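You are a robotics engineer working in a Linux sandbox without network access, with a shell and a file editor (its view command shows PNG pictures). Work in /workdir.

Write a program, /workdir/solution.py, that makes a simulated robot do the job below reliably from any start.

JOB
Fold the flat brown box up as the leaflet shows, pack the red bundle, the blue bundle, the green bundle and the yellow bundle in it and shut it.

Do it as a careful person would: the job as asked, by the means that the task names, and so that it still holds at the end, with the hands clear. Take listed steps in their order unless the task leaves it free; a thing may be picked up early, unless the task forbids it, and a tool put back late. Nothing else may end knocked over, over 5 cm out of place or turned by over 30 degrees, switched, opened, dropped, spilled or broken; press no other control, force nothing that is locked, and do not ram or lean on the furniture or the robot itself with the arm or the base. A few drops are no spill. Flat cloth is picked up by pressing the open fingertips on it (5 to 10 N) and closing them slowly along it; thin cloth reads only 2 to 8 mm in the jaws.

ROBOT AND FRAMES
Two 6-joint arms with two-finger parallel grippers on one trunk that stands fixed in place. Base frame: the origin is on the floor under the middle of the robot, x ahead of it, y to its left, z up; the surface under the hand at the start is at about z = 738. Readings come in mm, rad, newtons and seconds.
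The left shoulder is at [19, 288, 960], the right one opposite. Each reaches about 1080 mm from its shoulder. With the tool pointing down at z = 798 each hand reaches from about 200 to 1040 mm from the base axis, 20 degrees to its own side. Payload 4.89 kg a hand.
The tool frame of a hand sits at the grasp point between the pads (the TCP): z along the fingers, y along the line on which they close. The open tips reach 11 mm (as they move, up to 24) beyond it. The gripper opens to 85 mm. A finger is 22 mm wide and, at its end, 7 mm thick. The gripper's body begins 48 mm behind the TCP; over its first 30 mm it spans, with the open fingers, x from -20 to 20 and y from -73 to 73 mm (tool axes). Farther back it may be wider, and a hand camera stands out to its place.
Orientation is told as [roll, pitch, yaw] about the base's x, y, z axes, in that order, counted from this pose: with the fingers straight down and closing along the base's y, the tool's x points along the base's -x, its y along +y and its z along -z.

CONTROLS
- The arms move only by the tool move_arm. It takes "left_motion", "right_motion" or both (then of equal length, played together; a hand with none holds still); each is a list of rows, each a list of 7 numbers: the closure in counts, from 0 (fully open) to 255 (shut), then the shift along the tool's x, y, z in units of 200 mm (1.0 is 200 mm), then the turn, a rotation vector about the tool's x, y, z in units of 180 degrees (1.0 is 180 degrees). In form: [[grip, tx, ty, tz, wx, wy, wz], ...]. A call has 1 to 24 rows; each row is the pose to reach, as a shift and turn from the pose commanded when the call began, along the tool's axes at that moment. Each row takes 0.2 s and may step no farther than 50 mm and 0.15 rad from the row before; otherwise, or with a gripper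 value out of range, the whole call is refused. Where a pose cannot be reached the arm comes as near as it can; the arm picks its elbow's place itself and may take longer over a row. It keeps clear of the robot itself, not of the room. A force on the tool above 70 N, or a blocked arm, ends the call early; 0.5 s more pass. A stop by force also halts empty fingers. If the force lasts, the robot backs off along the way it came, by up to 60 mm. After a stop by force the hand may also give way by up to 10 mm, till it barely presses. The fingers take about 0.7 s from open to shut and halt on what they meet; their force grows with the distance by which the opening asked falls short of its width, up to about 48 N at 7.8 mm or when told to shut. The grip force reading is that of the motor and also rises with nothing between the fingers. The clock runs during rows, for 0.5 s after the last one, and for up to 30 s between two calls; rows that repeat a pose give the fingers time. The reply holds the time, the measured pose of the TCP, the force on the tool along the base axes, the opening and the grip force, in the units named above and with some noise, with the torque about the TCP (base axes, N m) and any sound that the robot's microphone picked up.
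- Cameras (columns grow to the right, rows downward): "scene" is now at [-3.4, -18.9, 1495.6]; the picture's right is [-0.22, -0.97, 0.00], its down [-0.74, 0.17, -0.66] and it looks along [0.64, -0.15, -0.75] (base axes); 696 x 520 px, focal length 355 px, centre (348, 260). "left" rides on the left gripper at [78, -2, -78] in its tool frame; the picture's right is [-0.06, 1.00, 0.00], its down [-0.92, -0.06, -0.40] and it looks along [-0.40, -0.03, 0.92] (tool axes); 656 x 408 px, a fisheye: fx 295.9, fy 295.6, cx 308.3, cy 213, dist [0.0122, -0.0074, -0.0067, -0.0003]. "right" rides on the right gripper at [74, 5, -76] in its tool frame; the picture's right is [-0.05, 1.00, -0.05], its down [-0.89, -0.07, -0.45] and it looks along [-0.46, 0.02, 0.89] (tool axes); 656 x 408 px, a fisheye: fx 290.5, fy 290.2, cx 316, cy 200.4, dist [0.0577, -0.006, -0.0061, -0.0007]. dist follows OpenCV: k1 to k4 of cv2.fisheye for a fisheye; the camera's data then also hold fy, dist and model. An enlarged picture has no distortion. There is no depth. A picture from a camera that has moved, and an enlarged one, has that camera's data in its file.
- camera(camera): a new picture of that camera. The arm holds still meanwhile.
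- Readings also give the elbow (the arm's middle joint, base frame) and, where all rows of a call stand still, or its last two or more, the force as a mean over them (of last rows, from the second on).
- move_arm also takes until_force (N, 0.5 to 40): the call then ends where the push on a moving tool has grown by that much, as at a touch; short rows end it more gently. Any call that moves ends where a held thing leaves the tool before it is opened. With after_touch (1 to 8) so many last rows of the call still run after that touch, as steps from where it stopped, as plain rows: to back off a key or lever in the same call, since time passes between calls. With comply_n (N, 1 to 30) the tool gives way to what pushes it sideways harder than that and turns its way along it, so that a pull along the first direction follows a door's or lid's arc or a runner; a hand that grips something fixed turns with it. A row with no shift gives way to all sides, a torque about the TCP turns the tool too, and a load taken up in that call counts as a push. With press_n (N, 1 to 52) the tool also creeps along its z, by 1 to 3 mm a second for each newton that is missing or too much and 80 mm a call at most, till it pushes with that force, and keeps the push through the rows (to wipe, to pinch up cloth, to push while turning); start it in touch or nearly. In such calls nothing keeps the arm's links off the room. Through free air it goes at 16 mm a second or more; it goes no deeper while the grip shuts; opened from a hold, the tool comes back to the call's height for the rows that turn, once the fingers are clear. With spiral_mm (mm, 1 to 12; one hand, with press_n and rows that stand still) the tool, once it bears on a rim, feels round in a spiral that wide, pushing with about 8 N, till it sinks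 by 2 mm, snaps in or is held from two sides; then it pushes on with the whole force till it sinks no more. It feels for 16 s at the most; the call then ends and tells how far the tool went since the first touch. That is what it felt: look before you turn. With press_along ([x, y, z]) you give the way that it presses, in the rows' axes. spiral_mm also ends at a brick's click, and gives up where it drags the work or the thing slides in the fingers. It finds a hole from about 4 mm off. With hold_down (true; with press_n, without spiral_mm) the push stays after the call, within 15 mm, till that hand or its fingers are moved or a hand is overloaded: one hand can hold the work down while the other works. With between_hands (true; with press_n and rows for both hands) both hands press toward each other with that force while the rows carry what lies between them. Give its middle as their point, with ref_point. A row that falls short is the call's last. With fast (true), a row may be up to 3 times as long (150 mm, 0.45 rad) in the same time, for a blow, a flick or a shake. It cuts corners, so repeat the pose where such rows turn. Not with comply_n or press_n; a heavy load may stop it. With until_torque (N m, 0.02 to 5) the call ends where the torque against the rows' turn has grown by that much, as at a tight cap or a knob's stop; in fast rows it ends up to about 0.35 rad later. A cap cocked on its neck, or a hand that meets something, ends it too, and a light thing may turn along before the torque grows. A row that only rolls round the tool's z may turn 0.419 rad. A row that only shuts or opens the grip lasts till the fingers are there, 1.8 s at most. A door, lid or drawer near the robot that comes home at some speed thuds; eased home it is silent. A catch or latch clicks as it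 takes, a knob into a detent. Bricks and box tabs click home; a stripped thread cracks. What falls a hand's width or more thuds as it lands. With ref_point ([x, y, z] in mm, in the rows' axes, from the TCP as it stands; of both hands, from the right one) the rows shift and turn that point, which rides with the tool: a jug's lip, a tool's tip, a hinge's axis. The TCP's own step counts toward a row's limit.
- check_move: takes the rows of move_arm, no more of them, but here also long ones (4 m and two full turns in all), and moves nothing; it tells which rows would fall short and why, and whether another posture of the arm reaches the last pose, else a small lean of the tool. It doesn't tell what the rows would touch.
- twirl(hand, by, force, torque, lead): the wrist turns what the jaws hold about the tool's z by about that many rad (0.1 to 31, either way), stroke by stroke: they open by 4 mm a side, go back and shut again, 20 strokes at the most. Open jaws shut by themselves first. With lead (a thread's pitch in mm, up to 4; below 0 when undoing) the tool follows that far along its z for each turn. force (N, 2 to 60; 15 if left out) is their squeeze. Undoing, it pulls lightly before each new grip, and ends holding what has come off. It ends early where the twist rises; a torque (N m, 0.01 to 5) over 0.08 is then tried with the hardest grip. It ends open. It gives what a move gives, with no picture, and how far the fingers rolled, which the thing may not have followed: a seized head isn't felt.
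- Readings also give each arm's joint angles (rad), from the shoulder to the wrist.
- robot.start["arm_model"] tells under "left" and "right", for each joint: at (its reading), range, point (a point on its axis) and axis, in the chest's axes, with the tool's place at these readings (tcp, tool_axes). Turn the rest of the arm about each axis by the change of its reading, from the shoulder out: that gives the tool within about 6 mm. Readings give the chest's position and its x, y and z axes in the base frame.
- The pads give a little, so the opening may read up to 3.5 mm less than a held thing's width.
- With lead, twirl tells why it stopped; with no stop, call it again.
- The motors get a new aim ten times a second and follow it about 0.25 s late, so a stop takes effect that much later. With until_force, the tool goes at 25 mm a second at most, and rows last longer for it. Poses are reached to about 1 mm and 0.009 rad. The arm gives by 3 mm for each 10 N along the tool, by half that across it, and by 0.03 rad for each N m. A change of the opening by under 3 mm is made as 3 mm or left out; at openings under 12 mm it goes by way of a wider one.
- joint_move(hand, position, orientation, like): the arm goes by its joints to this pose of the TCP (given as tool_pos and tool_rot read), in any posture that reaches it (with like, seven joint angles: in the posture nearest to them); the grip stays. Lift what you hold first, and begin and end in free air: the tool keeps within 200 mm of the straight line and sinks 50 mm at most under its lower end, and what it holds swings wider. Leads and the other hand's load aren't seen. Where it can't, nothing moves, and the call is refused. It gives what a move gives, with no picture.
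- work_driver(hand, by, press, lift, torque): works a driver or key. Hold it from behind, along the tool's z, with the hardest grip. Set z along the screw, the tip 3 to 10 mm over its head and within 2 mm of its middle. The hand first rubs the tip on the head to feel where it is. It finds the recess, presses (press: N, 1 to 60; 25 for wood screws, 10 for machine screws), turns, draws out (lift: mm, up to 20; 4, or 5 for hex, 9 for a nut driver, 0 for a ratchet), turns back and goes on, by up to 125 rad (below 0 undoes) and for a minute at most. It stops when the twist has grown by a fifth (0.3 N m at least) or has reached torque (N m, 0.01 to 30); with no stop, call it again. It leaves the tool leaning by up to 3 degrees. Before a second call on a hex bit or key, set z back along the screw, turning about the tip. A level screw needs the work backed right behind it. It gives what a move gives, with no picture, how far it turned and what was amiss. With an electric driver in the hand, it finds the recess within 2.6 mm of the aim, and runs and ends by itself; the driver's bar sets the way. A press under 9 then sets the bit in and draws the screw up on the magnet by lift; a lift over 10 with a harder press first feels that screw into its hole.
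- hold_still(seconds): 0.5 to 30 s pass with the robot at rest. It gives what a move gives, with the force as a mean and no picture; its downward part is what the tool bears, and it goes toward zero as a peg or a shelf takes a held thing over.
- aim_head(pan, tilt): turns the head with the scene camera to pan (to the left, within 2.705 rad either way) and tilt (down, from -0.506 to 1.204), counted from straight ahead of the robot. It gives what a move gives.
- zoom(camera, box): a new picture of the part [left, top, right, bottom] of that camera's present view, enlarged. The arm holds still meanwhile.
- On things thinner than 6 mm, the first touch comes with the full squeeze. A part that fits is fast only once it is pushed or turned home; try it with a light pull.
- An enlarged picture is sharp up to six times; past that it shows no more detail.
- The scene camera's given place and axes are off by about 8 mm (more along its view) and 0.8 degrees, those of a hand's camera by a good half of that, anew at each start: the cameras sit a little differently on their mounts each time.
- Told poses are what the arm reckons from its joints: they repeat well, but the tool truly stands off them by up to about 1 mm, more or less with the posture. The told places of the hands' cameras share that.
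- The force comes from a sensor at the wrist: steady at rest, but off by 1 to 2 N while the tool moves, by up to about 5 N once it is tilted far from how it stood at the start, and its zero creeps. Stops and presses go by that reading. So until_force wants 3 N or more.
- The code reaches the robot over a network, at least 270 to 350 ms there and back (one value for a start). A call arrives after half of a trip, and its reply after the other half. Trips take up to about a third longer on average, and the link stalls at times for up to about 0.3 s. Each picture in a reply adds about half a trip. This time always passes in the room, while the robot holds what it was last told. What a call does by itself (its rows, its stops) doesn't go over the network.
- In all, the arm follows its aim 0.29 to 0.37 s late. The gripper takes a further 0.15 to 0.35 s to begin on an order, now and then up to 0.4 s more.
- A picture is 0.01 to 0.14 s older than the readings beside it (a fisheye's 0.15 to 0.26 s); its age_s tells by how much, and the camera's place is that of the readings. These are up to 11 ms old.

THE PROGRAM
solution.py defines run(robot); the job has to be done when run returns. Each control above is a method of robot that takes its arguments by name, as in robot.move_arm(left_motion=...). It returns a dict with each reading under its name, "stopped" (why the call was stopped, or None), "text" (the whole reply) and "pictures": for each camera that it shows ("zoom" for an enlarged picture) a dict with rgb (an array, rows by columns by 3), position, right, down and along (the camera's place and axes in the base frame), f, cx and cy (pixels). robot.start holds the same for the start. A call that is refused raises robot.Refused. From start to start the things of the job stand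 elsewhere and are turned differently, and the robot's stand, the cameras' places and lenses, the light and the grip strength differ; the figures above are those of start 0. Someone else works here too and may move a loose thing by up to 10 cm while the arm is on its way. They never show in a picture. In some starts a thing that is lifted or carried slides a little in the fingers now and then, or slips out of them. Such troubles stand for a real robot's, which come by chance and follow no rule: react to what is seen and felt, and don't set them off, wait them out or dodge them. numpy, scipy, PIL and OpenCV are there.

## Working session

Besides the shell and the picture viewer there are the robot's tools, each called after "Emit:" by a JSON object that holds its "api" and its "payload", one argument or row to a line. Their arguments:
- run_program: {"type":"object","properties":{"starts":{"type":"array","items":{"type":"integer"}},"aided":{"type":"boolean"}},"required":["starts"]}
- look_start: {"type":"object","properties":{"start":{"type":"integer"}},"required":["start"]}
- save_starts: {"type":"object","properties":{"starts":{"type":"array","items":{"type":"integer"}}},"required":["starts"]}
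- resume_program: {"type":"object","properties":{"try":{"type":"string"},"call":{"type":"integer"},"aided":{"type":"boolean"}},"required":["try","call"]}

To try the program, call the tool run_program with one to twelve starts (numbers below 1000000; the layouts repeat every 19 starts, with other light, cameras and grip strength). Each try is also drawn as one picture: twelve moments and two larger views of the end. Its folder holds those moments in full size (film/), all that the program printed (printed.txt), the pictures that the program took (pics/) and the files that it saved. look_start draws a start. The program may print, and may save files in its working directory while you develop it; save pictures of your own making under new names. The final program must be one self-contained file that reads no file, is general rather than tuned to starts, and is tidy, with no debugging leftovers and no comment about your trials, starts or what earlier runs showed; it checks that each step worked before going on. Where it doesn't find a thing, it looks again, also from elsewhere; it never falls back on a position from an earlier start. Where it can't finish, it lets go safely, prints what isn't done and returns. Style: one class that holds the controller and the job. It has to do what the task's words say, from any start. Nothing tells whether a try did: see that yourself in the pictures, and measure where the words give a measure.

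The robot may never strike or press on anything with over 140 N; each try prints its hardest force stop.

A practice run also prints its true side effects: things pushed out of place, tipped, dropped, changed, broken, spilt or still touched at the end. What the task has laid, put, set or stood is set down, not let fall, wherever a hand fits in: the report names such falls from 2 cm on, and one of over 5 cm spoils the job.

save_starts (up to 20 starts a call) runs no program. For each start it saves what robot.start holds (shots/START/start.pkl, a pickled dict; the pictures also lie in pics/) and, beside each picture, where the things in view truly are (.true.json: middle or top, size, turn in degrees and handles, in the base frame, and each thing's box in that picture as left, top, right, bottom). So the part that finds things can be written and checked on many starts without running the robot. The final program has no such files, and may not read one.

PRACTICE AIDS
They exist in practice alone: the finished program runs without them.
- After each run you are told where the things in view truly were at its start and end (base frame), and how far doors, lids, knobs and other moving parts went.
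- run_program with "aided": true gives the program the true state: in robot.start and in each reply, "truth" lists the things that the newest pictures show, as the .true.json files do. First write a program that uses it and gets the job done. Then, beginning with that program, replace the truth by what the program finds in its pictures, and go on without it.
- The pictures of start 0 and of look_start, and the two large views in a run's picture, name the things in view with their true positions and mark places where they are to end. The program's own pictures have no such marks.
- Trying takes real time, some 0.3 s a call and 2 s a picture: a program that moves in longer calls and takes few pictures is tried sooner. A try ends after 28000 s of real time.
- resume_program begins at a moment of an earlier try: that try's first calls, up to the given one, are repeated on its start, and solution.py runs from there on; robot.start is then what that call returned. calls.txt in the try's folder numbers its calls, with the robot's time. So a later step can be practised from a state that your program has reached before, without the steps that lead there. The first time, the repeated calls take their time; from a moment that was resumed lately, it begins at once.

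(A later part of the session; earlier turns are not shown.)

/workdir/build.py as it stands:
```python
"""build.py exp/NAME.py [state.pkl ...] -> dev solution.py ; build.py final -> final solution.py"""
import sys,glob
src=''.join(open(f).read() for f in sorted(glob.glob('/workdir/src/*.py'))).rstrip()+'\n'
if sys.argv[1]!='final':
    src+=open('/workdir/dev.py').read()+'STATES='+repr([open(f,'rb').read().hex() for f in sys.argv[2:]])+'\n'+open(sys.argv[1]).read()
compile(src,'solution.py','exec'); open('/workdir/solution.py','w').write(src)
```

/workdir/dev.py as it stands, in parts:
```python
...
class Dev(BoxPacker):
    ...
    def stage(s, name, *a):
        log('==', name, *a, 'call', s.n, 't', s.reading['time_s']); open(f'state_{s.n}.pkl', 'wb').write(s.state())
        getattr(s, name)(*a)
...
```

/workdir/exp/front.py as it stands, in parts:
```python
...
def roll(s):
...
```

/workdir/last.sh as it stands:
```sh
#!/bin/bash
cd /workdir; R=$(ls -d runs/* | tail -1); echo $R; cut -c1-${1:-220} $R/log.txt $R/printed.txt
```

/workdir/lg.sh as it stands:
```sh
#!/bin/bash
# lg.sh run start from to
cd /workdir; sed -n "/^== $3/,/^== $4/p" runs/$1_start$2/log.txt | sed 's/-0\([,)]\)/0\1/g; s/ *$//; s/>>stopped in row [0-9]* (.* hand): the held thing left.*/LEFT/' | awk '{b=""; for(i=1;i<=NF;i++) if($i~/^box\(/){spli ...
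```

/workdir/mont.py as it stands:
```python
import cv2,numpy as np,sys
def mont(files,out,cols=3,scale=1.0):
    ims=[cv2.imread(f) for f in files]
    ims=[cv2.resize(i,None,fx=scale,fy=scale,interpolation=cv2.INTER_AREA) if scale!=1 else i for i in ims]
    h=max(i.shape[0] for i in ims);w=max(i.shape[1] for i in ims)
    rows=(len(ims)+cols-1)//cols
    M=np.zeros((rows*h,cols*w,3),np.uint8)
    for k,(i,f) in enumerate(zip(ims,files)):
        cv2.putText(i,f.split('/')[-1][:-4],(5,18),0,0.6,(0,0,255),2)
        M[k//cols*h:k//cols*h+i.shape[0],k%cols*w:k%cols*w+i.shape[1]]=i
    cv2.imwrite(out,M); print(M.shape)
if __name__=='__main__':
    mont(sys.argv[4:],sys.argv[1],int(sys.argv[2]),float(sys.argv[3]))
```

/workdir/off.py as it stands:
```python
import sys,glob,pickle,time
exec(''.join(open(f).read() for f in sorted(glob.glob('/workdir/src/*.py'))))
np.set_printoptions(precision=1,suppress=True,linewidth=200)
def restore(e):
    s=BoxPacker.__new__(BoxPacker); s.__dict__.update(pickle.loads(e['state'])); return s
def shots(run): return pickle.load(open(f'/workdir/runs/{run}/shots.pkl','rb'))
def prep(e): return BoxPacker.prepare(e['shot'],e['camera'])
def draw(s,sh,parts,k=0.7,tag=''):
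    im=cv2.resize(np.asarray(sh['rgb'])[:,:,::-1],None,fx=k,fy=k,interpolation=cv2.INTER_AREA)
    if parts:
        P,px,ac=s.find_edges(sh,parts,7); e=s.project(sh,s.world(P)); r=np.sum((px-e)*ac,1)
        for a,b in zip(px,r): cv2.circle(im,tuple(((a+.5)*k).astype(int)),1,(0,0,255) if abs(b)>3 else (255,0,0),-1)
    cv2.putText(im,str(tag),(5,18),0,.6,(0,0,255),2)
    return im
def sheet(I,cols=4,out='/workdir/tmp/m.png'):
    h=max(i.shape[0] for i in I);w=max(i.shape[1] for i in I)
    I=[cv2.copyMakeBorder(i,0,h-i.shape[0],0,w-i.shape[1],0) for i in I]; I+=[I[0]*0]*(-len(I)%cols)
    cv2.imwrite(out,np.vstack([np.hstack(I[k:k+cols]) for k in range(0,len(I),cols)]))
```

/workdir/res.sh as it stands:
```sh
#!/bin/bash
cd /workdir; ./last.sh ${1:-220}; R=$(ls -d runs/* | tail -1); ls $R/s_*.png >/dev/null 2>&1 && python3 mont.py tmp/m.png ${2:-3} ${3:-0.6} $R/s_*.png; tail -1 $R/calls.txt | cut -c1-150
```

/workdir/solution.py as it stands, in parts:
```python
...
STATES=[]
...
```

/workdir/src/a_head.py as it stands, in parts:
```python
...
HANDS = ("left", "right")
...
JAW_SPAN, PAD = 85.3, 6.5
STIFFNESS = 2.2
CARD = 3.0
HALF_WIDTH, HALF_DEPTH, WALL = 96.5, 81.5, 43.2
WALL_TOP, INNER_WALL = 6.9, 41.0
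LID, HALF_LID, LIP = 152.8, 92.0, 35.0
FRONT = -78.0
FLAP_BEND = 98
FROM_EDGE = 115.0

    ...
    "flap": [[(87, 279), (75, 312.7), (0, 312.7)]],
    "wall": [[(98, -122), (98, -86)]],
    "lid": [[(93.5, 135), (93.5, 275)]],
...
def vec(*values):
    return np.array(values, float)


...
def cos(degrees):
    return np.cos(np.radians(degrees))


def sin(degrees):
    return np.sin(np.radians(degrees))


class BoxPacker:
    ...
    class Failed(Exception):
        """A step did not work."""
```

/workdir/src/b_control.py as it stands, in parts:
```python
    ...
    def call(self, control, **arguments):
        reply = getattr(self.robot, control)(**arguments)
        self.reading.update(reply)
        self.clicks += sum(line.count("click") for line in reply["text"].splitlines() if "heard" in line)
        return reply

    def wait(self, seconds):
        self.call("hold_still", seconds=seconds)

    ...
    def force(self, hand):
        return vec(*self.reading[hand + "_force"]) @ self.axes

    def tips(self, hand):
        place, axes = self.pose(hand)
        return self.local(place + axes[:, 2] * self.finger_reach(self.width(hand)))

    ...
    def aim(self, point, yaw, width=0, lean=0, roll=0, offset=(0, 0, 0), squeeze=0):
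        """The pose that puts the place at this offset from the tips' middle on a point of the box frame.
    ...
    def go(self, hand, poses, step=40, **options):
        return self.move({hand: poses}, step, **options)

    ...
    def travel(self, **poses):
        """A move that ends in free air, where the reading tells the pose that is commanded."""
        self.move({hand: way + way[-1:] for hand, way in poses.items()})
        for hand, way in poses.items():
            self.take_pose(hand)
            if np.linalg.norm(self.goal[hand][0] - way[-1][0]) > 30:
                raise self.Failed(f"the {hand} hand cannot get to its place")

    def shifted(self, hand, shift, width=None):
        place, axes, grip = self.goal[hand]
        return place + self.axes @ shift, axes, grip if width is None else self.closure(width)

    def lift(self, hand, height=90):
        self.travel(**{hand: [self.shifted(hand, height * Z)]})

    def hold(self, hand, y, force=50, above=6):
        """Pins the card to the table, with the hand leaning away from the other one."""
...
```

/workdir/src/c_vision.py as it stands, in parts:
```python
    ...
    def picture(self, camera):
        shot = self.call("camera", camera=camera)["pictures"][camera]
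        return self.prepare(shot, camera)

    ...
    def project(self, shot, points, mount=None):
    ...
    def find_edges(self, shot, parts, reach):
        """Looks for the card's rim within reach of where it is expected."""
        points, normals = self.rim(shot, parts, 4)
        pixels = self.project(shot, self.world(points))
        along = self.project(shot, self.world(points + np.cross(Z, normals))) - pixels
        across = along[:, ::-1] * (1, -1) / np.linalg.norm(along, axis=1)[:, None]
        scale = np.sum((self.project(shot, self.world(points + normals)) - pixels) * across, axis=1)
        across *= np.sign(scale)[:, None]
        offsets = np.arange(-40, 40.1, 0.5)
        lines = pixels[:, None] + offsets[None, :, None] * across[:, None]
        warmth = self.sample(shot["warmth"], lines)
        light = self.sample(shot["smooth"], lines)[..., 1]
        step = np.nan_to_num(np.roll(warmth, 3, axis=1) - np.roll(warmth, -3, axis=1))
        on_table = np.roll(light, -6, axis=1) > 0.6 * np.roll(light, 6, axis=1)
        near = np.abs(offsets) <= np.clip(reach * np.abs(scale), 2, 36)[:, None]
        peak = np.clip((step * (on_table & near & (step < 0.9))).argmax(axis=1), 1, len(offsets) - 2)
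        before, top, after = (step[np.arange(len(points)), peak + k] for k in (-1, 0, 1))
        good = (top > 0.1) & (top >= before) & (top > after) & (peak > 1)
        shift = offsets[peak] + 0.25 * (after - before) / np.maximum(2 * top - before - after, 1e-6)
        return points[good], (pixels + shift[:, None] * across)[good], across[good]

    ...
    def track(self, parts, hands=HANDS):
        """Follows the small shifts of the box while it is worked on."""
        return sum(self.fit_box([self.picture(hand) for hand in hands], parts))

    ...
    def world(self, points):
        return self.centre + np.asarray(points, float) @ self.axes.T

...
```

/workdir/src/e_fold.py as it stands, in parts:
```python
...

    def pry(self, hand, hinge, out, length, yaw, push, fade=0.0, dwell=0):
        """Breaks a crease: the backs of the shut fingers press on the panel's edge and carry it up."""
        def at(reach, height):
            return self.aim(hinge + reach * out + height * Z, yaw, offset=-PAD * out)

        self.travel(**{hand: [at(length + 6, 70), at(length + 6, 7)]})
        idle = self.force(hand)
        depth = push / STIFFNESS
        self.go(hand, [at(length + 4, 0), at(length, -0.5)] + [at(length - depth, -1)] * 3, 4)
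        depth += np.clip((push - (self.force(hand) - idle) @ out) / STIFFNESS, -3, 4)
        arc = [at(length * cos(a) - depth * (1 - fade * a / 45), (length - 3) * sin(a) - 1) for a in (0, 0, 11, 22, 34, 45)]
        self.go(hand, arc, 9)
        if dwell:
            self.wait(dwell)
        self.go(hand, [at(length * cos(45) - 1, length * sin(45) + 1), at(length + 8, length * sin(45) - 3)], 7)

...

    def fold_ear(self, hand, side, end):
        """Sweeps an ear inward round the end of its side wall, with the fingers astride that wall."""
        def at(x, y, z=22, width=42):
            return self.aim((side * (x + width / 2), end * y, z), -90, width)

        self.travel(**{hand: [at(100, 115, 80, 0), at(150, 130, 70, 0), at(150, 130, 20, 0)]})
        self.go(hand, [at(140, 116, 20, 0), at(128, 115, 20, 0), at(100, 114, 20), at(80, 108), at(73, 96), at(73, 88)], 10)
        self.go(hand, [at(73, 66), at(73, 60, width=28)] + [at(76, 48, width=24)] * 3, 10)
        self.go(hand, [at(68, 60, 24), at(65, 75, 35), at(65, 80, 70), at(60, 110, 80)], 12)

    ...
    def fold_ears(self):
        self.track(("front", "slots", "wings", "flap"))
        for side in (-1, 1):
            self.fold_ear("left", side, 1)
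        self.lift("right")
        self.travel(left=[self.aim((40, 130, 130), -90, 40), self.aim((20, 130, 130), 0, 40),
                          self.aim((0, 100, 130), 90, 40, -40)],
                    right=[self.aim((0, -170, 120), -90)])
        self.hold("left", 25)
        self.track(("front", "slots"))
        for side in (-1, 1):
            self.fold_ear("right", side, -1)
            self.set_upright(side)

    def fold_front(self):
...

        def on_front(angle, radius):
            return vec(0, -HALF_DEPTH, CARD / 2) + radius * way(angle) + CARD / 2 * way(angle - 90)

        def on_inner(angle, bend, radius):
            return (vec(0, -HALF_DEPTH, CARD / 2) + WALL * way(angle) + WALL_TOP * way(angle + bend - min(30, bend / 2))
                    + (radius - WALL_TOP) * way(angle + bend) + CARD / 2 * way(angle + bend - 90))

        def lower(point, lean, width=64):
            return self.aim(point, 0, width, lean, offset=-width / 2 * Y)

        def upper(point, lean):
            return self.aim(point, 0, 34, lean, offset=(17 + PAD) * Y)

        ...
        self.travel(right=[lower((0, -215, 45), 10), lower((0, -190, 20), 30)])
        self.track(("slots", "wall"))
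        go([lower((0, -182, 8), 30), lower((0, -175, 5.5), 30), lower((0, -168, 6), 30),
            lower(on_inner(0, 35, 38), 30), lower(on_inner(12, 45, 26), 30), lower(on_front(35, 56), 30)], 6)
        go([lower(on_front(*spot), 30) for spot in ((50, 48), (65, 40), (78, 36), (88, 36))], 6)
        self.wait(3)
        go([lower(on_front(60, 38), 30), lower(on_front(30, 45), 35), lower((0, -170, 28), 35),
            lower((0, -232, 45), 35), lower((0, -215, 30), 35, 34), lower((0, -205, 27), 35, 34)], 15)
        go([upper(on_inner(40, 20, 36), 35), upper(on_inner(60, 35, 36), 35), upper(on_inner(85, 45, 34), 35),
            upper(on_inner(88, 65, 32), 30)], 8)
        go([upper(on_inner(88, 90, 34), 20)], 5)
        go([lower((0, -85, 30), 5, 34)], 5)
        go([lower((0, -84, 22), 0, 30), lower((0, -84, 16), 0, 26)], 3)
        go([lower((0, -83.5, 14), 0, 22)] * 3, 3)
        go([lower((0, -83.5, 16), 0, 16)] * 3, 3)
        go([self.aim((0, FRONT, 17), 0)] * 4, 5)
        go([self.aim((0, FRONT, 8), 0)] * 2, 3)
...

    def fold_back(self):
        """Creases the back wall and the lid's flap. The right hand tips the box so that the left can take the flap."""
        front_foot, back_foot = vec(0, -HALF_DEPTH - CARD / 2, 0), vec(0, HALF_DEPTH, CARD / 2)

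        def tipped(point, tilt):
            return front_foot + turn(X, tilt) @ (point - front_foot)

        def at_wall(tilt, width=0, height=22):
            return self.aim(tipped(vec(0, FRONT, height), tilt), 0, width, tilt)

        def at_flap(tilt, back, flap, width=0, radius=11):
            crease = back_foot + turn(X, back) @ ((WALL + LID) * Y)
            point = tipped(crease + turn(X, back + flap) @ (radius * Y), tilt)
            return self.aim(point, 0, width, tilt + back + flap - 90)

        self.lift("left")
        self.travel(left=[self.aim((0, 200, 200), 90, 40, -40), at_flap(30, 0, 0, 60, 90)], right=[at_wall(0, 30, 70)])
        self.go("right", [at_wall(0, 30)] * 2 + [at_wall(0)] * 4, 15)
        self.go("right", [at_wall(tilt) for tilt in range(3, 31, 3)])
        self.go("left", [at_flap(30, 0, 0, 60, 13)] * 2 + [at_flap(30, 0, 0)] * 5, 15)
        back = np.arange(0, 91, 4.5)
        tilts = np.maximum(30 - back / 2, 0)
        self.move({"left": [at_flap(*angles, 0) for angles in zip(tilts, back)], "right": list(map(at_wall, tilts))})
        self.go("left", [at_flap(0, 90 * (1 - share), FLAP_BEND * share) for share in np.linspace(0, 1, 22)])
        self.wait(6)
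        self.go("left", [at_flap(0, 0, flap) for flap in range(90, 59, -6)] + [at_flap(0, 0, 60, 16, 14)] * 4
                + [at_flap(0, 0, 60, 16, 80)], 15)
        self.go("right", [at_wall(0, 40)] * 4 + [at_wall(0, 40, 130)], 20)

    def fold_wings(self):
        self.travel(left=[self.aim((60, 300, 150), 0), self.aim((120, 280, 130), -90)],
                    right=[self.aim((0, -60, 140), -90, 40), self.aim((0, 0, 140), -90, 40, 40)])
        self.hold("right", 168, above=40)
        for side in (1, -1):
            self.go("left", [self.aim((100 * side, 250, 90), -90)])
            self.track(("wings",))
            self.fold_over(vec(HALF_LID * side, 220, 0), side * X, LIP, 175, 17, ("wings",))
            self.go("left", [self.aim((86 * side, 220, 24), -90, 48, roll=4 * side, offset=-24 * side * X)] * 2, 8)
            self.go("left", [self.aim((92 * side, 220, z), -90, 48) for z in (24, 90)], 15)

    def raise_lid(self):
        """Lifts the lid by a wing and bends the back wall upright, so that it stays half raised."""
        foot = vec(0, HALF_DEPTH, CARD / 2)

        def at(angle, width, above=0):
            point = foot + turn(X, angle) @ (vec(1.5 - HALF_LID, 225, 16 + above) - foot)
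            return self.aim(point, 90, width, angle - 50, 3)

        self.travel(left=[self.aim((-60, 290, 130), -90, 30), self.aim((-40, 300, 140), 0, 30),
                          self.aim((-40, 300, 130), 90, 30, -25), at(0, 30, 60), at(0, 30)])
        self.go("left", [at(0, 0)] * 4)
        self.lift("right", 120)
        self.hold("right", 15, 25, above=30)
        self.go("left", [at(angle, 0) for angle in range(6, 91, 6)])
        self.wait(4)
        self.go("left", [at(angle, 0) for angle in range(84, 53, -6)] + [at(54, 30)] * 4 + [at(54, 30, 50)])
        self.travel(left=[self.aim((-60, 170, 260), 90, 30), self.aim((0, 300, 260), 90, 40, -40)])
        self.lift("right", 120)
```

View /workdir/tmp/m.png

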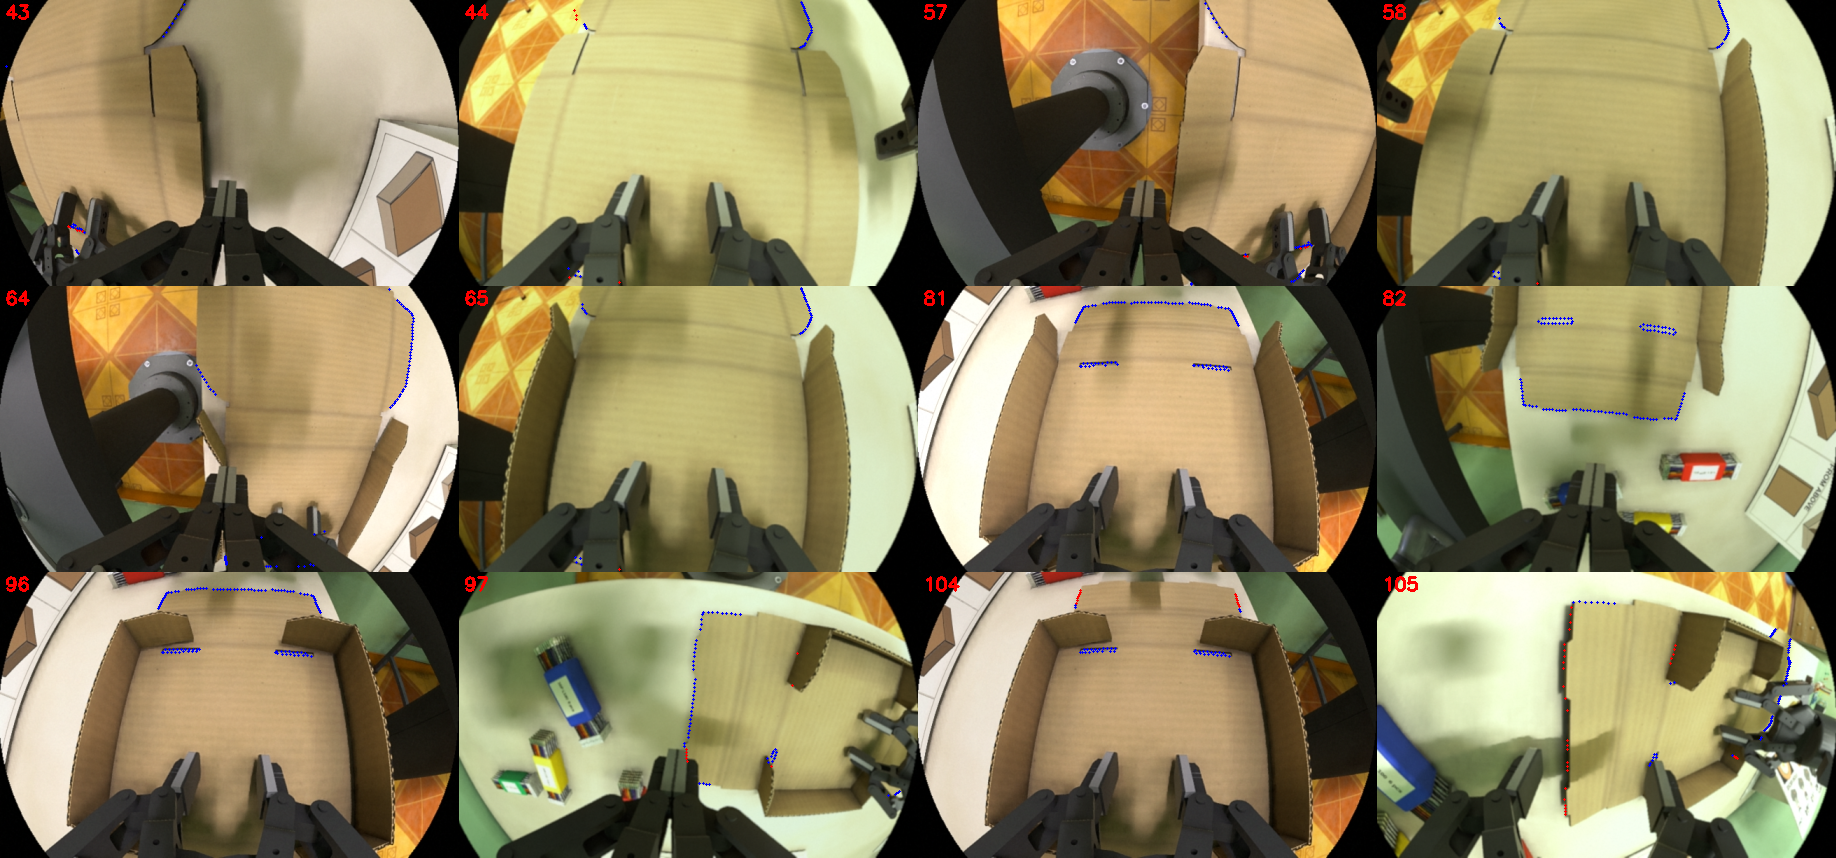

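```bash
cd /workdir && cat > ed.py <<'E'
import glob
def sub(old,new,count=1):
    hits=[f for f in glob.glob('/workdir/src/*.py') if old in open(f).read()]
    assert len(hits)==1,(len(hits),old)
    s=open(hits[0]).read(); assert count==0 or s.count(old)==count,(s.count(old),old)
    open(hits[0],'w').write(s.replace(old,new))
def span(start,end,new):
    "replace from start up to (not including) end; end None = end of file"
    hits=[f for f in glob.glob('/workdir/src/*.py') if start in open(f).read()]
    assert len(hits)==1,(len(hits),start)
    s=open(hits[0]).read(); a=s.index(start); b=len(s) if end is None else s.index(end,a+1)
    open(hits[0],'w').write(s[:a]+new+s[b:])
E
python3 - <<'E'
from ed import *
sub('''        on_table = np.roll(light, -6, axis=1) > 0.6 * np.roll(light, 6, axis=1)
''','''        darkest = np.maximum(0.6 * np.roll(light, 6, axis=1), 0.33 * np.percentile(shot["smooth"][..., 1], 80))
        on_table = np.roll(light, -6, axis=1) > darkest
''')
span('    def pry(','    def fold_ear(','''    def pry(self, hand, hinge, out, length, yaw, push, top):
        """Breaks a crease: the backs of the shut fingers press on the panel's edge and carry it up."""
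        def at(reach, height):
            return self.aim(hinge + reach * out + height * Z, yaw, offset=-PAD * out)

        self.travel(**{hand: [at(length + 6, 70), at(length + 6, 7)]})
        idle = self.force(hand)
        depth = push / STIFFNESS
        self.go(hand, [at(length + 4, 0), at(length, -0.5)] + [at(length - depth, -1)] * 3, 4)
        depth += np.clip((push - (self.force(hand) - idle) @ out) / STIFFNESS, -3, 4)
        self.go(hand, [at(length * cos(a) - depth * (1 - a / 130), (length - 3) * sin(a) - 1)
                       for a in (0, *np.linspace(0, top, 6))], 9)
        self.wait(2)
        self.go(hand, [at(length * cos(top), length * sin(top)), at(length + 8, length * sin(top) - 3)], 7)

    def look_at_lid(self, x, parts):
        self.travel(left=[self.shifted("left", max(85 - self.tips("left")[2], 0) * Z), self.aim((x, 215, 125), -90)])
        self.track(parts, ["left"])

    def fold_over(self, hinge, out, length, top):
        """Bends a lifted panel past upright with the left hand, so that it springs back to upright."""
        width = length + 13

        def at(angle, radius, rise=0):
            up = radius * sin(angle) + CARD / 2 * (1 - cos(angle)) + rise
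            point = hinge + out * (radius * cos(angle) + CARD / 2 * sin(angle)) + up * Z
            return self.aim(point, -90, width, roll=4 * out[0], offset=out * width / 2)

        self.go("left", [at(0, length + 7, 85)] * 2)
        self.go("left", [at(0, length + 7, 2.5)], 20)
        way = [at(0, length - 5, 2.5), at(30, length - 3, -length / 4)]
        way += [at(a, length - 1, -length / 4) for a in (45, 60, 75)]
        way += [at(a, length - 8) for a in (*range(90, top, 15), top, top)]
        self.go("left", way, 8)
        self.wait(7)
        way = [at(a, length - 8) for a in range(top - 20, 90, -20)]
        self.go("left", way + [at(75, length - 3, -6), at(65, length, -8)], 14)

    def fold_sides(self):
        self.hold("right", -5)
        for side in (1, -1):
            hinge = vec(HALF_WIDTH * side, 35, 0)
            self.look_at_lid(50 * side, ("wings", "flap"))
            self.pry("left", hinge, side * X, WALL, -90, 20, 55)
            self.look_at_lid(50 * side, ("wings", "flap"))
            self.fold_over(hinge, side * X, WALL, 159)

''')
sub('''        self.track(("front", "slots", "wings", "flap"))
''','''        self.look_at_lid(-50, ("wings", "flap"))
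''')
span('        def on_front(','        def on_inner(','')
sub('def lower(point, lean, width=64)','def lower(point, lean, width=34)')
span('        self.track(("front", "slots"))\n        self.pry("right"','        go([upper(on_inner(40','''        self.track(("front", "slots"), ["left"])
        self.pry("right", -(HALF_DEPTH + WALL) * Y, -Y, WALL_TOP + INNER_WALL, 0, 15, 45)
        self.travel(right=[lower((0, -200, 40), 15), lower((0, -190, 20), 30)])
        self.track(("slots",), ["left"])
        go([lower(point, 30) for point in ((0, -182, 8), (0, -175, 5.5), (0, -168, 6), on_inner(0, 35, 38))], 6)
        go([lower(on_inner(angle, bend, 38), 30) for angle, bend in ((8, 42), (20, 46))], 6)
        go([lower(on_inner(angle, bend, 38), 30) for angle, bend in ((35, 49), (50, 51))], 6)
        go([lower(on_inner(angle, bend, 38), 30) for angle, bend in ((70, 53), (88, 55))], 6)
        self.wait(4)
        go([lower(point, 30) for point in ((0, -85, 85), (0, -110, 95), (0, -150, 90))]
           + [upper((0, -150, 90), 35), upper((0, -152, 58), 35)], 15)
''')
span('            self.go("left", [self.aim((100 * side, 250, 90), -90)])','            self.go("left", [self.aim((86','''            hinge = vec(HALF_LID * side, 220, 0)
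            self.look_at_lid(50 * side, ("wings",) if side > 0 else ("lid",))
            self.pry("left", hinge, side * X, LIP, -90, 18, 55)
            self.look_at_lid(50 * side, ("back",))
            self.fold_over(hinge, side * X, LIP, 175)
''')
sub('''    "wall": [[(98, -122), (98, -86)]],''','''    "back": [[(96.5, 86), (96.5, 122)]],''')
E
cat > exp/m3.py <<'E'
def main(s):
    for n in ('fold_front','fold_back','fold_wings','raise_lid'): s.stage(n)
E
python3 build.py exp/m3.py runs/047_start2/state_94.pkl
```

```text
(no output)
```

Emit:
{"api": "resume_program", "payload": {
  "try": "047_start2",
  "call": 94,
  "aided": true
}}

```text
start 2: the program ran to its end; ended at 472 s after 88 calls; force stops 0; side effects: none; picture: runs/048_start2/film.png
truly, at the start (base frame, mm): flat brown box middle [549.0, -45.0, 732.0], turned -7.0 degrees; red bundle middle [520.0, -274.0, 744.0], turned -94.0 degrees; flat brown box inside top [549.0, -43.0, 733.0], turned -7.0 degrees; blue bundle middle [361.0, -310.0, 744.0], turned -75.0 degrees; green bundle middle [495.0, -478.0, 744.0], turned 2.0 degrees; yellow bundle middle [461.0, -381.0, 744.0], turned -100.0 degrees; flat brown box back wall middle [562.0, 57.0, 732.0], turned to -0.0 degrees (shut 90.0, open 0.0); flat brown box right side middle [666.0, -60.0, 732.0], turned to 0.0 degrees (shut 90.0, open 0.0); flat brown box front wall middle [536.0, -148.0, 732.0], turned to -0.0 degrees (shut 90.0, open 0.0); flat brown box left side middle [432.0, -30.0, 732.0], turned to 0.0 degrees (shut 90.0, open 0.0); flat brown box right back ear middle [679.0, 41.0, 732.0], turned to 0.0 degrees (shut 90.0, open 0.0); flat brown box wall top middle [533.0, -172.0, 732.0], turned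 to -0.0 degrees (shut 90.0, open 0.0); flat brown box left back ear middle [445.0, 72.0, 732.0], turned to 0.0 degrees (shut 90.0, open 0.0); flat brown box right front ear middle [653.0, -165.0, 732.0], turned to -0.0 degrees (shut 90.0, open 0.0); flat brown box inner wall middle [530.0, -196.0, 732.0], turned to 0.0 degrees (shut 90.0, open 0.0); flat brown box left front ear middle [419.0, -135.0, 732.0], turned to -0.0 degrees (shut 90.0, open 0.0)
truly, at the end (base frame, mm): flat brown box middle [420.0, 17.0, 732.0], turned -11.0 degrees; red bundle middle [520.0, -274.0, 744.0], turned -94.0 degrees; flat brown box inside top [420.0, 18.0, 733.0], turned -11.0 degrees; blue bundle middle [361.0, -310.0, 744.0], turned -75.0 degrees; flat brown box inner wall middle [397.0, -102.0, 777.0], turned to 26.4 degrees (shut 90.0, open 0.0); flat brown box wall top middle [396.0, -103.0, 753.0], turned to 45.0 degrees (shut 90.0, open 0.0); flat brown box front wall middle [400.0, -83.0, 741.0], turned to 24.7 degrees (shut 90.0, open 0.0); flat brown box left front ear middle [328.0, -49.0, 760.0], turned to 81.4 degrees (shut 90.0, open 0.0); flat brown box right side middle [521.0, -3.0, 752.0], turned to 71.3 degrees (shut 90.0, open 0.0); flat brown box left side middle [319.0, 37.0, 753.0], turned to 73.1 degrees (shut 90.0, open 0.0); flat brown box lid flap middle [471.0, 273.0, 842.0], turned to 0.0 degrees (shut 90.0, open 0.0); flat brown box right back ear middle [515.0, 81.0, 760.0], turned to 81.4 degrees (shut 90.0, open 0.0); flat brown box back wall middle [439.0, 111.0, 748.0], turned to 47.0 degrees (shut 90.0, open 0.0); flat brown box left back ear middle [358.0, 112.0, 759.0], turned to 81.4 degrees (shut 90.0, open 0.0); flat brown box lid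 middle [455.0, 192.0, 799.0], turned to -19.3 degrees (shut 90.0, open 0.0); flat brown box left lid wing middle [364.0, 205.0, 815.0], turned to 93.4 degrees (shut 90.0, open 0.0)
truly, parts that move: flat brown box back wall turns from 90 (shut) to 0 (open) degrees: -0 at the start, -0.1 to 109.3 on the way, 47 at the end; flat brown box right side turns from 90 (shut) to 0 (open) degrees: 0 at the start, 0 to 150.2 on the way, 71.3 at the end; flat brown box front wall turns from 90 (shut) to 0 (open) degrees: -0 at the start, -0 to 90.8 on the way, 24.7 at the end; flat brown box left side turns from 90 (shut) to 0 (open) degrees: 0 at the start, -0.1 to 153.5 on the way, 73.1 at the end; flat brown box right back ear turns from 90 (shut) to 0 (open) degrees: 0 at the start, -43.2 to 154.6 on the way, 81.4 at the end; flat brown box wall top turns from 90 (shut) to 0 (open) degrees: -0 at the start, -0 to 99 on the way, 45 at the end; flat brown box left back ear turns from 90 (shut) to 0 (open) degrees: 0 at the start, -55.6 to 153.4 on the way, 81.4 at the end; flat brown box right front ear turns from 90 (shut) to 0 (open) degrees: -0 at the start, -43.3 to 152.6 on the way, 80.8 at the end
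```

```bash
cd /workdir && ./lg.sh 048 2 fold_front xx
```

```text
== fold_front call 94 t 226.5
95 r(0,-180,80)F(1,0,0)w0 box(1.8,0.1,-0.2)-0.4
fit ['l'] [95] box(1.0,0.5,-0.2)-0.3
97 r(0,-186,7)F(0,0,0)w0 
98 r(0,-176,0)F(2,-13,4)w0 
99 r(0,-164,32)F(1,-11,4)w0 iw=16 top=26 
100 r(0,-163,32)F(2,-10,4)w0 
101 r(0,-187,32)F(0,0,0)w0 iw=4 top=10 
102 r(0,-175,28)F(0,0,1)w34 
fit ['l'] [36] box(1.7,0.8,-0.2)-0.3
104 r(0,-145,29)F(1,-7,2)w35 iw=12 top=22 
105 r(0,-127,58)F(0,-3,0)w34 iw=14 top=26 fw=20 
106 r(0,-93,82)F(2,-4,2)w34 top=30 fw=49 fs=86 nfe=84 ffe=83 ns=87 
107 r(0,-42,81)F(3,-1,4)w34 fw=90 nfe=90 ffe=91 
108 r(0,-42,81)F(3,-1,3)w34 
109 r(0,-172,45)F(1,1,1)w34 iw=5 top=16 fw=50 nfe=84 ffe=83 
110 r(0,-79,54)F(1,-3,5)w34 top=36 iw=14 fw=91 nfe=93 ffe=93 
111 r(0,-72,45)F(1,-2,6)w34 top=65 nfe=96 ffe=96 
112 r(0,-67,34)F(1,1,7)w35 top=97 fs=91 ns=91 
113 r(0,-69,23)F(-2,0,20)w28 iw=56 nfe=92 ffe=92 
114 r(0,-70,24)F(-4,-1,24)w27 top=99 
115 r(0,-73,26)F(-3,1,25)w18 nfe=90 ffe=90 
116 r(0,-75,26)F(-1,4,24)w16 iw=61 fw=88 
117 r(0,-75,26)F(-7,-1,46)w16 top=97 
118 r(-1,-78,70)F(1,-1,-1)w30 iw=33 top=57 fw=52 nfe=88 ffe=86 fs=89 
119 r(0,-78,55)F(-1,0,2)w0 iw=37 top=69 
120 r(0,-77,46)F(-3,-3,24)w0 iw=43 top=78 fw=50 ffe=89 
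121 r(-1,-78,69)F(0,0,0)w0 iw=33 top=57 ffe=86 
== fold_back call 121 t 291.2
122 l(3,23,81)F(-2,2,0)w39 
123 l(0,307,226)F(-2,2,0)w60 r(0,-77,69)F(0,1,0)w30 
124 r(0,-78,22)F(0,0,0)w3 iw=25 top=46 fw=19 nfe=82 ffe=81 box(1.2,46.7,-0.2)-0.0
125 r(0,-90,22)F(1,0,0)w3 iw=18 top=29 fw=13 box(2.1,38.2,2.8)-0.3t1
126 l(0,238,187)F(-3,3,0)w0 box(2.0,38.3,2.8)-0.5t1
127 l(0,81,208)F(-1,0,0)w0 r(-1,-79,23)F(0,-1,-1)w3 iw=26 top=45 fw=19 box(1.5,46.3,-0.2)-0.5
128 l(0,275,13)F(0,0,0)w0 
129 l(0,275,13)F(-1,0,0)w0 
130 l(-1,318,71)F(-2,2,0)w16 
131 r(-1,-79,130)F(0,0,0)w40 
== fold_wings call 131 t 334.2
132 l(120,280,130)F(-1,1,-1)w0 r(0,0,140)F(1,-1,1)w40 
133 r(-1,168,110)F(2,-1,1)w40 
134 r(1,168,50)F(1,0,1)w40 
135 r(1,168,10)F(1,0,2)w40  touch
136 r(1,168,10)F(-3,-3,40)w41 
137 l(50,215,125)F(-1,1,0)w0 
fit ['l'] [11] box(0.3,46.5,-0.2)+0.1
139 l(140,219,7)F(-1,0,0)w0 
140 l(131,221,1)F(14,1,0)w0 
141 l(117,221,28)F(8,2,3)w0 fwing=50 
142 l(117,221,28)F(8,2,3)w0 
143 l(142,221,26)F(-1,1,-1)w0 fwing=25 
144 l(50,216,125)F(0,1,0)w0 
fit ['l'] [4] box(-2.4,46.9,-0.2)+0.7
146 l(110,220,87)F(-1,0,0)w48 
147 l(110,219,5)F(-1,0,0)w48 
148 l(42,219,10)F(-1,2,5)w48 fwing=163 
149 l(42,219,10)F(-1,2,4)w48 
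150 l(84,219,27)F(-1,0,0)w48 fwing=98 
151 l(110,219,23)F(-1,1,0)w48 fwing=89 
152 l(92,219,90)F(-1,1,-1)w48 
153 l(-50,215,126)F(-1,1,0)w0 
fit ['l'] [10] box(3.6,47.5,-0.2)+0.6
155 l(-139,220,7)F(-1,0,0)w0 
156 l(-129,220,-1)F(-11,1,2)w0 
157 l(-113,221,26)F(0,1,1)w0 nwing=20 box(5.4,47.1,-0.2)-0.3
158 l(-112,220,26)F(-1,1,-1)w0 nwing=16 
159 l(-141,220,26)F(-1,0,0)w0 
160 l(-49,215,125)F(-2,1,0)w0 
fit ['l'] [5] box(5.0,47.1,-0.2)-0.2
162 l(-110,220,87)F(-1,1,0)w48 
163 l(-110,220,5)F(-1,1,0)w48 
164 l(-40,220,9)F(-1,1,5)w48 nwing=166 
165 l(-40,220,9)F(-1,1,4)w48 
166 l(-84,220,26)F(0,1,-1)w48 nwing=100 
167 l(-110,220,22)F(0,1,0)w48 nwing=88 
168 l(-92,220,90)F(-1,1,0)w48 
== raise_lid call 168 t 431.8
169 l(-42,300,133)F(-2,1,0)w29 
170 l(-90,225,16)F(-3,3,1)w29 
171 l(-87,224,16)F(7,-2,1)w3 nwing=91 
172 r(0,171,107)F(1,-1,0)w40 box(-4.5,44.9,-0.2)-1.8 LEFT
173 r(0,15,110)F(1,0,0)w40 
174 r(0,15,39)F(2,-1,0)w40 
175 r(0,15,10)F(1,0,1)w40  touch
176 r(0,15,10)F(0,-1,26)w40 
177 l(-94,73,148)F(-11,15,-2)w3 nwing=94 fw=24 nbe=144 lid=-37 fs=73 bw=108 box(-4.7,38.9,-0.2)-1.7t21
178 l(-93,72,148)F(-7,12,-3)w3 nbe=138 fs=70 box(-3.1,38.3,-0.2)-1.6t21
179 l(-90,155,127)F(-1,1,0)w30 ns=73 nbe=82 bw=47 box(-2.8,44.8,-0.2)-1.8 LEFT
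180 l(-90,114,155)F(-1,1,0)w30 
181 l(0,300,260)F(-2,3,0)w40 
182 r(0,16,122)F(1,1,0)w40 
END call 182 t 471.6 {'fs': 70, 'fbe': 81, 'ffe': 81, 'ns': 73, 'nbe': 82, 'nfe': 82, 'iw': 26, 'top': 45, 'fw': 24, 'fwing': 89, 'nwing': 94, 'lid': -37, 'bw': 47}
```

```bash
cd /workdir && cat > exp/m4.py <<'E'
def main(s):
    d=pickle.loads(bytes.fromhex(STATES[0])); d.pop('goal'); s.__dict__.update(d)
    for h in HANDS:
        w=s.picture(h); c=s.project(w,s.world((0,-70,35))); k=130 if h=='right' else 170
        z=s.call('zoom',camera=h,box=[int(c[0]-k),max(0,int(c[1]-k*.62)),int(c[0]+k),min(407,int(c[1]+k*.62))])['pictures']['zoom']; cv2.imwrite(f's_{h}.png',z['rgb'][:,:,::-1])
E
python3 build.py exp/m4.py runs/047_start2/state_94.pkl; ls runs/027_start0 runs/028_start0; cut -c1-170 runs/028_start0/log.txt; grep -A20 ' edge.*fw' runs/027_start0/log.txt | cut -c1-170
```

```text
runs/027_start0:
calls.txt
film
film.png
log.txt
pics
printed.txt
s_b.png
s_c.png
s_d.png
solution.py

runs/028_start0:
calls.txt
film
film.png
log.txt
pics
printed.txt
s_d.png
solution.py
   >> 1 stopped in row 7 (right hand): the held thing left the tool; the commanded pose is now the | 
[1] p2 t=184.2 r [  0.3 -71.   19.3] F[-0.5  3.5  0.1] w26.6 fw=88.1 wt=96.9 iw=48.7 rs=90.6 rfe=89.5 lfe=89.5 box[ 0.6 -0.3  2. ] 8.0 t0
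   >> 2 stopped in row 4 (right hand): the held thing left the tool; the commanded pose is now the | 
[2] p2 t=186.2 r [  1.  -72.6  16.9] F[-1.4 -0.5 -0.3] w22.7 fw=88.5 wt=97.5 iw=56.5 rs=90.6 rfe=89.5 lfe=89.5 box[ 0.6 -0.3  2. ] 8.0 t0
[3] p2 t=188.4 r [  0.7 -73.8  17. ] F[ 0.   5.2 -0.6] w19.4 fw=88.5 wt=92.5 iw=67.2 rs=90.6 rfe=89.5 lfe=89.5 box[ 0.6 -0.3  2. ] 8.0 t0
[4] shut t=190.2 r [  0.8 -78.6  18.2] F[ 0.5 -0.3  2.9] w9.4 fw=90.0 wt=71.1 iw=109.1 rs=90.5 rfe=89.6 lfe=89.6 box[ 0.6 -0.3  2. ] 8.0 t0
46.3
[5] down t=192.0 r [  0.9 -78.6  18.1] F[-5.8 -2.6 22.8] w9.4 fw=90.2 wt=71.4 iw=108.8 rs=90.5 rfe=89.7 lfe=89.7 box[ 0.6 -0.3  2. ] 8.0 t0
[6] open t=193.6 r [  0.2 -78.7  13.2] F[ 0.  -0.7 -0.5] w15.8 fw=89.5 wt=76.7 iw=102.1 rs=90.4 rfe=89.6 lfe=89.6 box[ 0.6 -0.3  2. ] 8.0 t0
[7] open t=197.4 r [  -0.6 -200.2   99.9] F[-0.2  0.4 -0.2] w29.9 fw=89.5 wt=78.0 iw=100.8 rs=90.4 rfe=89.6 lfe=89.6 box[ 0.6 -0.3  2. ] 8.0 t0
    {'wall top': 78.1, 'inner wall': 100.7, 'front wall': 89.5, 'back wall': 0.0, 'left front ear': 89.6, 'right front ear': 89.6, 'right back ear': 81.6, 'left back ear'
```

Emit:
{"api": "resume_program", "payload": {
  "try": "048_start2",
  "call": 113,
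  "aided": true
}}

```text
start 2: the program ran to its end; ended at 278 s after 4 calls; force stops 0; side effects: flat box is still touched; flat box front is still touched; flat box inner is still touched; picture: runs/049_start2/film.png
truly, at the start (base frame, mm): flat brown box middle [549.0, -45.0, 732.0], turned -7.0 degrees; red bundle middle [520.0, -274.0, 744.0], turned -94.0 degrees; flat brown box inside top [549.0, -43.0, 733.0], turned -7.0 degrees; blue bundle middle [361.0, -310.0, 744.0], turned -75.0 degrees; green bundle middle [495.0, -478.0, 744.0], turned 2.0 degrees; yellow bundle middle [461.0, -381.0, 744.0], turned -100.0 degrees; flat brown box back wall middle [562.0, 57.0, 732.0], turned to -0.0 degrees (shut 90.0, open 0.0); flat brown box right side middle [666.0, -60.0, 732.0], turned to 0.0 degrees (shut 90.0, open 0.0); flat brown box front wall middle [536.0, -148.0, 732.0], turned to -0.0 degrees (shut 90.0, open 0.0); flat brown box left side middle [432.0, -30.0, 732.0], turned to 0.0 degrees (shut 90.0, open 0.0); flat brown box right back ear middle [679.0, 41.0, 732.0], turned to 0.0 degrees (shut 90.0, open 0.0); flat brown box wall top middle [533.0, -172.0, 732.0], turned to -0.0 degrees (shut 90.0, open 0.0); flat brown box left back ear middle [445.0, 72.0, 732.0], turned to 0.0 degrees (shut 90.0, open 0.0); flat brown box right front ear middle [653.0, -165.0, 732.0], turned to -0.0 degrees (shut 90.0, open 0.0); flat brown box inner wall middle [530.0, -196.0, 732.0], turned to 0.0 degrees (shut 90.0, open 0.0); flat brown box left front ear middle [419.0, -135.0, 732.0], turned to -0.0 degrees (shut 90.0, open 0.0)
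truly, at the end (base frame, mm): flat brown box middle [420.0, -27.0, 732.0], turned -9.0 degrees; red bundle middle [520.0, -274.0, 744.0], turned -94.0 degrees; flat brown box inside top [420.0, -25.0, 733.0], turned -9.0 degrees; blue bundle middle [361.0, -310.0, 744.0], turned -75.0 degrees; green bundle middle [495.0, -478.0, 744.0], turned 2.0 degrees; yellow bundle middle [461.0, -381.0, 744.0], turned -100.0 degrees; flat brown box wall top middle [408.0, -104.0, 774.0], turned to 98.6 degrees (shut 90.0, open 0.0); flat brown box inner wall middle [410.0, -92.0, 755.0], turned to 55.6 degrees (shut 90.0, open 0.0); flat brown box front wall middle [407.0, -107.0, 753.0], turned to 90.6 degrees (shut 90.0, open 0.0); flat brown box back wall middle [436.0, 75.0, 732.0], turned to 0.0 degrees (shut 90.0, open 0.0); flat brown box left front ear middle [339.0, -93.0, 753.0], turned to 90.6 degrees (shut 90.0, open 0.0); flat brown box right back ear middle [504.0, 43.0, 753.0], turned to 81.4 degrees (shut 90.0, open 0.0); flat brown box left back ear middle [361.0, 65.0, 753.0], turned to 81.0 degrees (shut 90.0, open 0.0); flat brown box right side middle [515.0, -42.0, 753.0], turned to 90.7 degrees (shut 90.0, open 0.0); flat brown box left side middle [325.0, -12.0, 753.0], turned to 90.7 degrees (shut 90.0, open 0.0); flat brown box lid middle [451.0, 172.0, 732.0], turned to -0.0 degrees (shut 90.0, open 0.0)
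truly, parts that move: flat brown box back wall turns from 90 (shut) to 0 (open) degrees: -0 at the start, -0 to -0 on the way, 0 at the end; flat brown box right side turns from 90 (shut) to 0 (open) degrees: 0 at the start, 0 to 90.7 on the way, 90.7 at the end; flat brown box front wall turns from 90 (shut) to 0 (open) degrees: -0 at the start, -0 to 90.8 on the way, 90.6 at the end; flat brown box left side turns from 90 (shut) to 0 (open) degrees: 0 at the start, 0 to 91 on the way, 90.7 at the end; flat brown box right back ear turns from 90 (shut) to 0 (open) degrees: 0 at the start, 0 to 81.4 on the way, 81.4 at the end; flat brown box wall top turns from 90 (shut) to 0 (open) degrees: -0 at the start, -0 to 98.6 on the way, 98.6 at the end; flat brown box left back ear turns from 90 (shut) to 0 (open) degrees: 0 at the start, 0 to 81 on the way, 81 at the end; flat brown box right front ear turns from 90 (shut) to 0 (open) degrees: -0 at the start, -0 to 96.5 on the way, 90.7 at the end
```

```bash
cd /workdir && ./res.sh 200 2 1
```

```text
runs/049_start2
END call 98 t 275.5 {'fs': 89, 'fbe': 81, 'ffe': 92, 'ns': 91, 'nbe': 81, 'nfe': 92, 'top': 99, 'iw': 56, 'fw': 91}
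(656, 1312, 3)
117 277.5 s zoom
```

View /workdir/tmp/m.png

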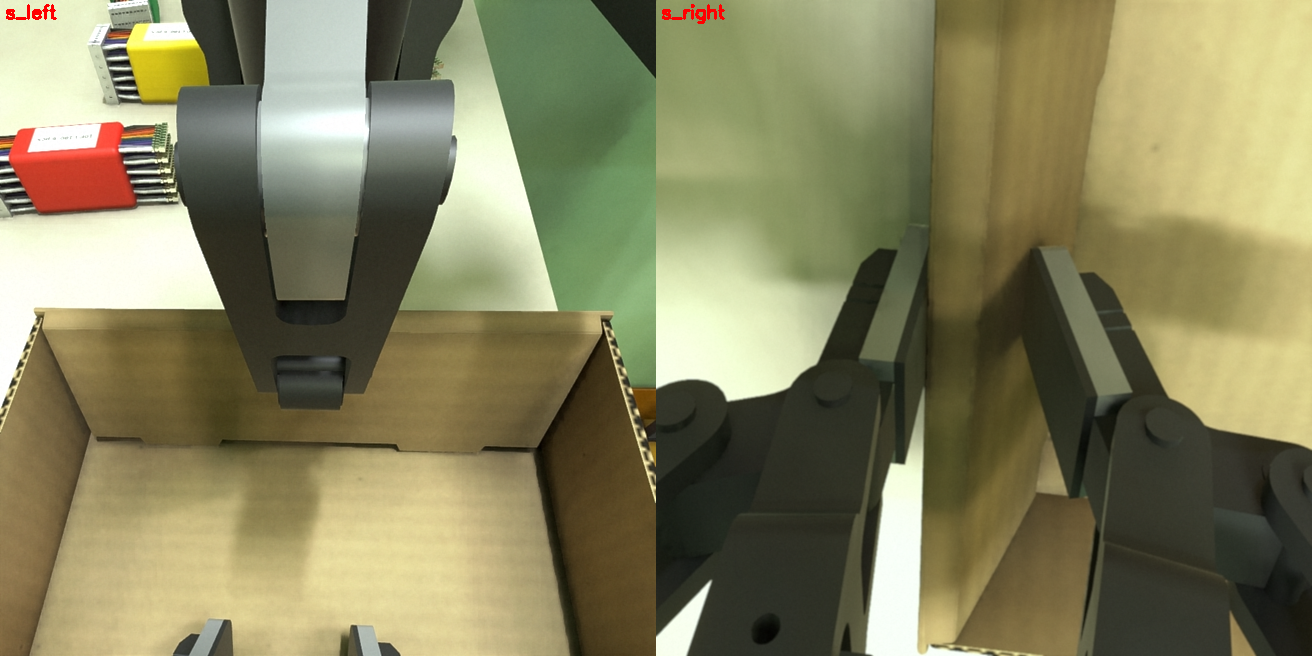

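```bash
cd /workdir && python3 - <<'E'
from ed import *
span('        go([upper(on_inner(40','    def fold_back','''        go([upper(on_inner(40, 15, 39), 35), upper(on_inner(60, 30, 39), 35), upper(on_inner(85, 45, 38), 35),
            upper(on_inner(88, 65, 38), 30)], 8)
        go([upper(on_inner(88, 90, 39), 20), lower((0, -85, 31), 5)], 5)
        go([lower((0, -84, 24), 0, 28), lower((0, -84, 21), 0, 23)] + [lower((0, -84, 20), 0, 23)] * 2, 3)
        height = self.tips("right")[2]
        go([lower((0, -83.5, height + 2), 0, 16)] * 3, 3)
        for rise in (3, 5, 7):
            go([self.aim((0, FRONT, height + rise), 0)] * 4, 5)
            if self.width("right") < 11:
                break
        go([self.aim((0, FRONT, height - 6), 0)] * 2, 3)
        go([self.aim((0, FRONT, height - 6), 0, 16)] * 4)
        go([self.aim((0, FRONT, height), 0, 30)] * 2 + [self.aim((0, FRONT, 70), 0, 30)], 25)
        self.travel(right=[self.aim((0, FRONT, 70), 0)] * 3 + [self.aim((0, FRONT, 54), 0)])
        go([self.aim((0, FRONT, 37), 0)] * 2, 3)
        go([self.aim((0, FRONT, 70), 0)])
        if self.clicks < 2:
            raise self.Failed("the inner wall's tabs did not click into their slots")

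''')
span('''        for side in (1, -1):
            hinge = vec(HALF_LID''','    def raise_lid','''        for side in (-1, 1):
            hinge = vec(HALF_LID * side, 220, 0)
            self.look_at_lid(50, ("wings", "back"))
            self.pry("left", hinge, side * X, LIP, -90, 18, 55)
            self.look_at_lid(50, ("wings", "back"))
            self.fold_over(hinge, side * X, LIP, 170)
        self.lift("left", 60)

''')
sub('''[self.aim((-60, 290, 130), -90, 30), self.aim((-40, 300, 140), 0, 30),
                          self.aim((-40, 300, 130), 90, 30, -25), at(0, 30, 60), at(0, 30)]''','''[self.aim((40, 290, 130), -90, 30), self.aim((0, 300, 140), 0, 30),
                          self.aim((-40, 300, 130), 90, 30, -25), at(0, 30, 60), at(0, 30)]''')
sub('FROM_EDGE = 115.0','FROM_EDGE = 112.0')
E
python3 build.py exp/m3.py runs/047_start2/state_94.pkl
```

```text
(no output)
```

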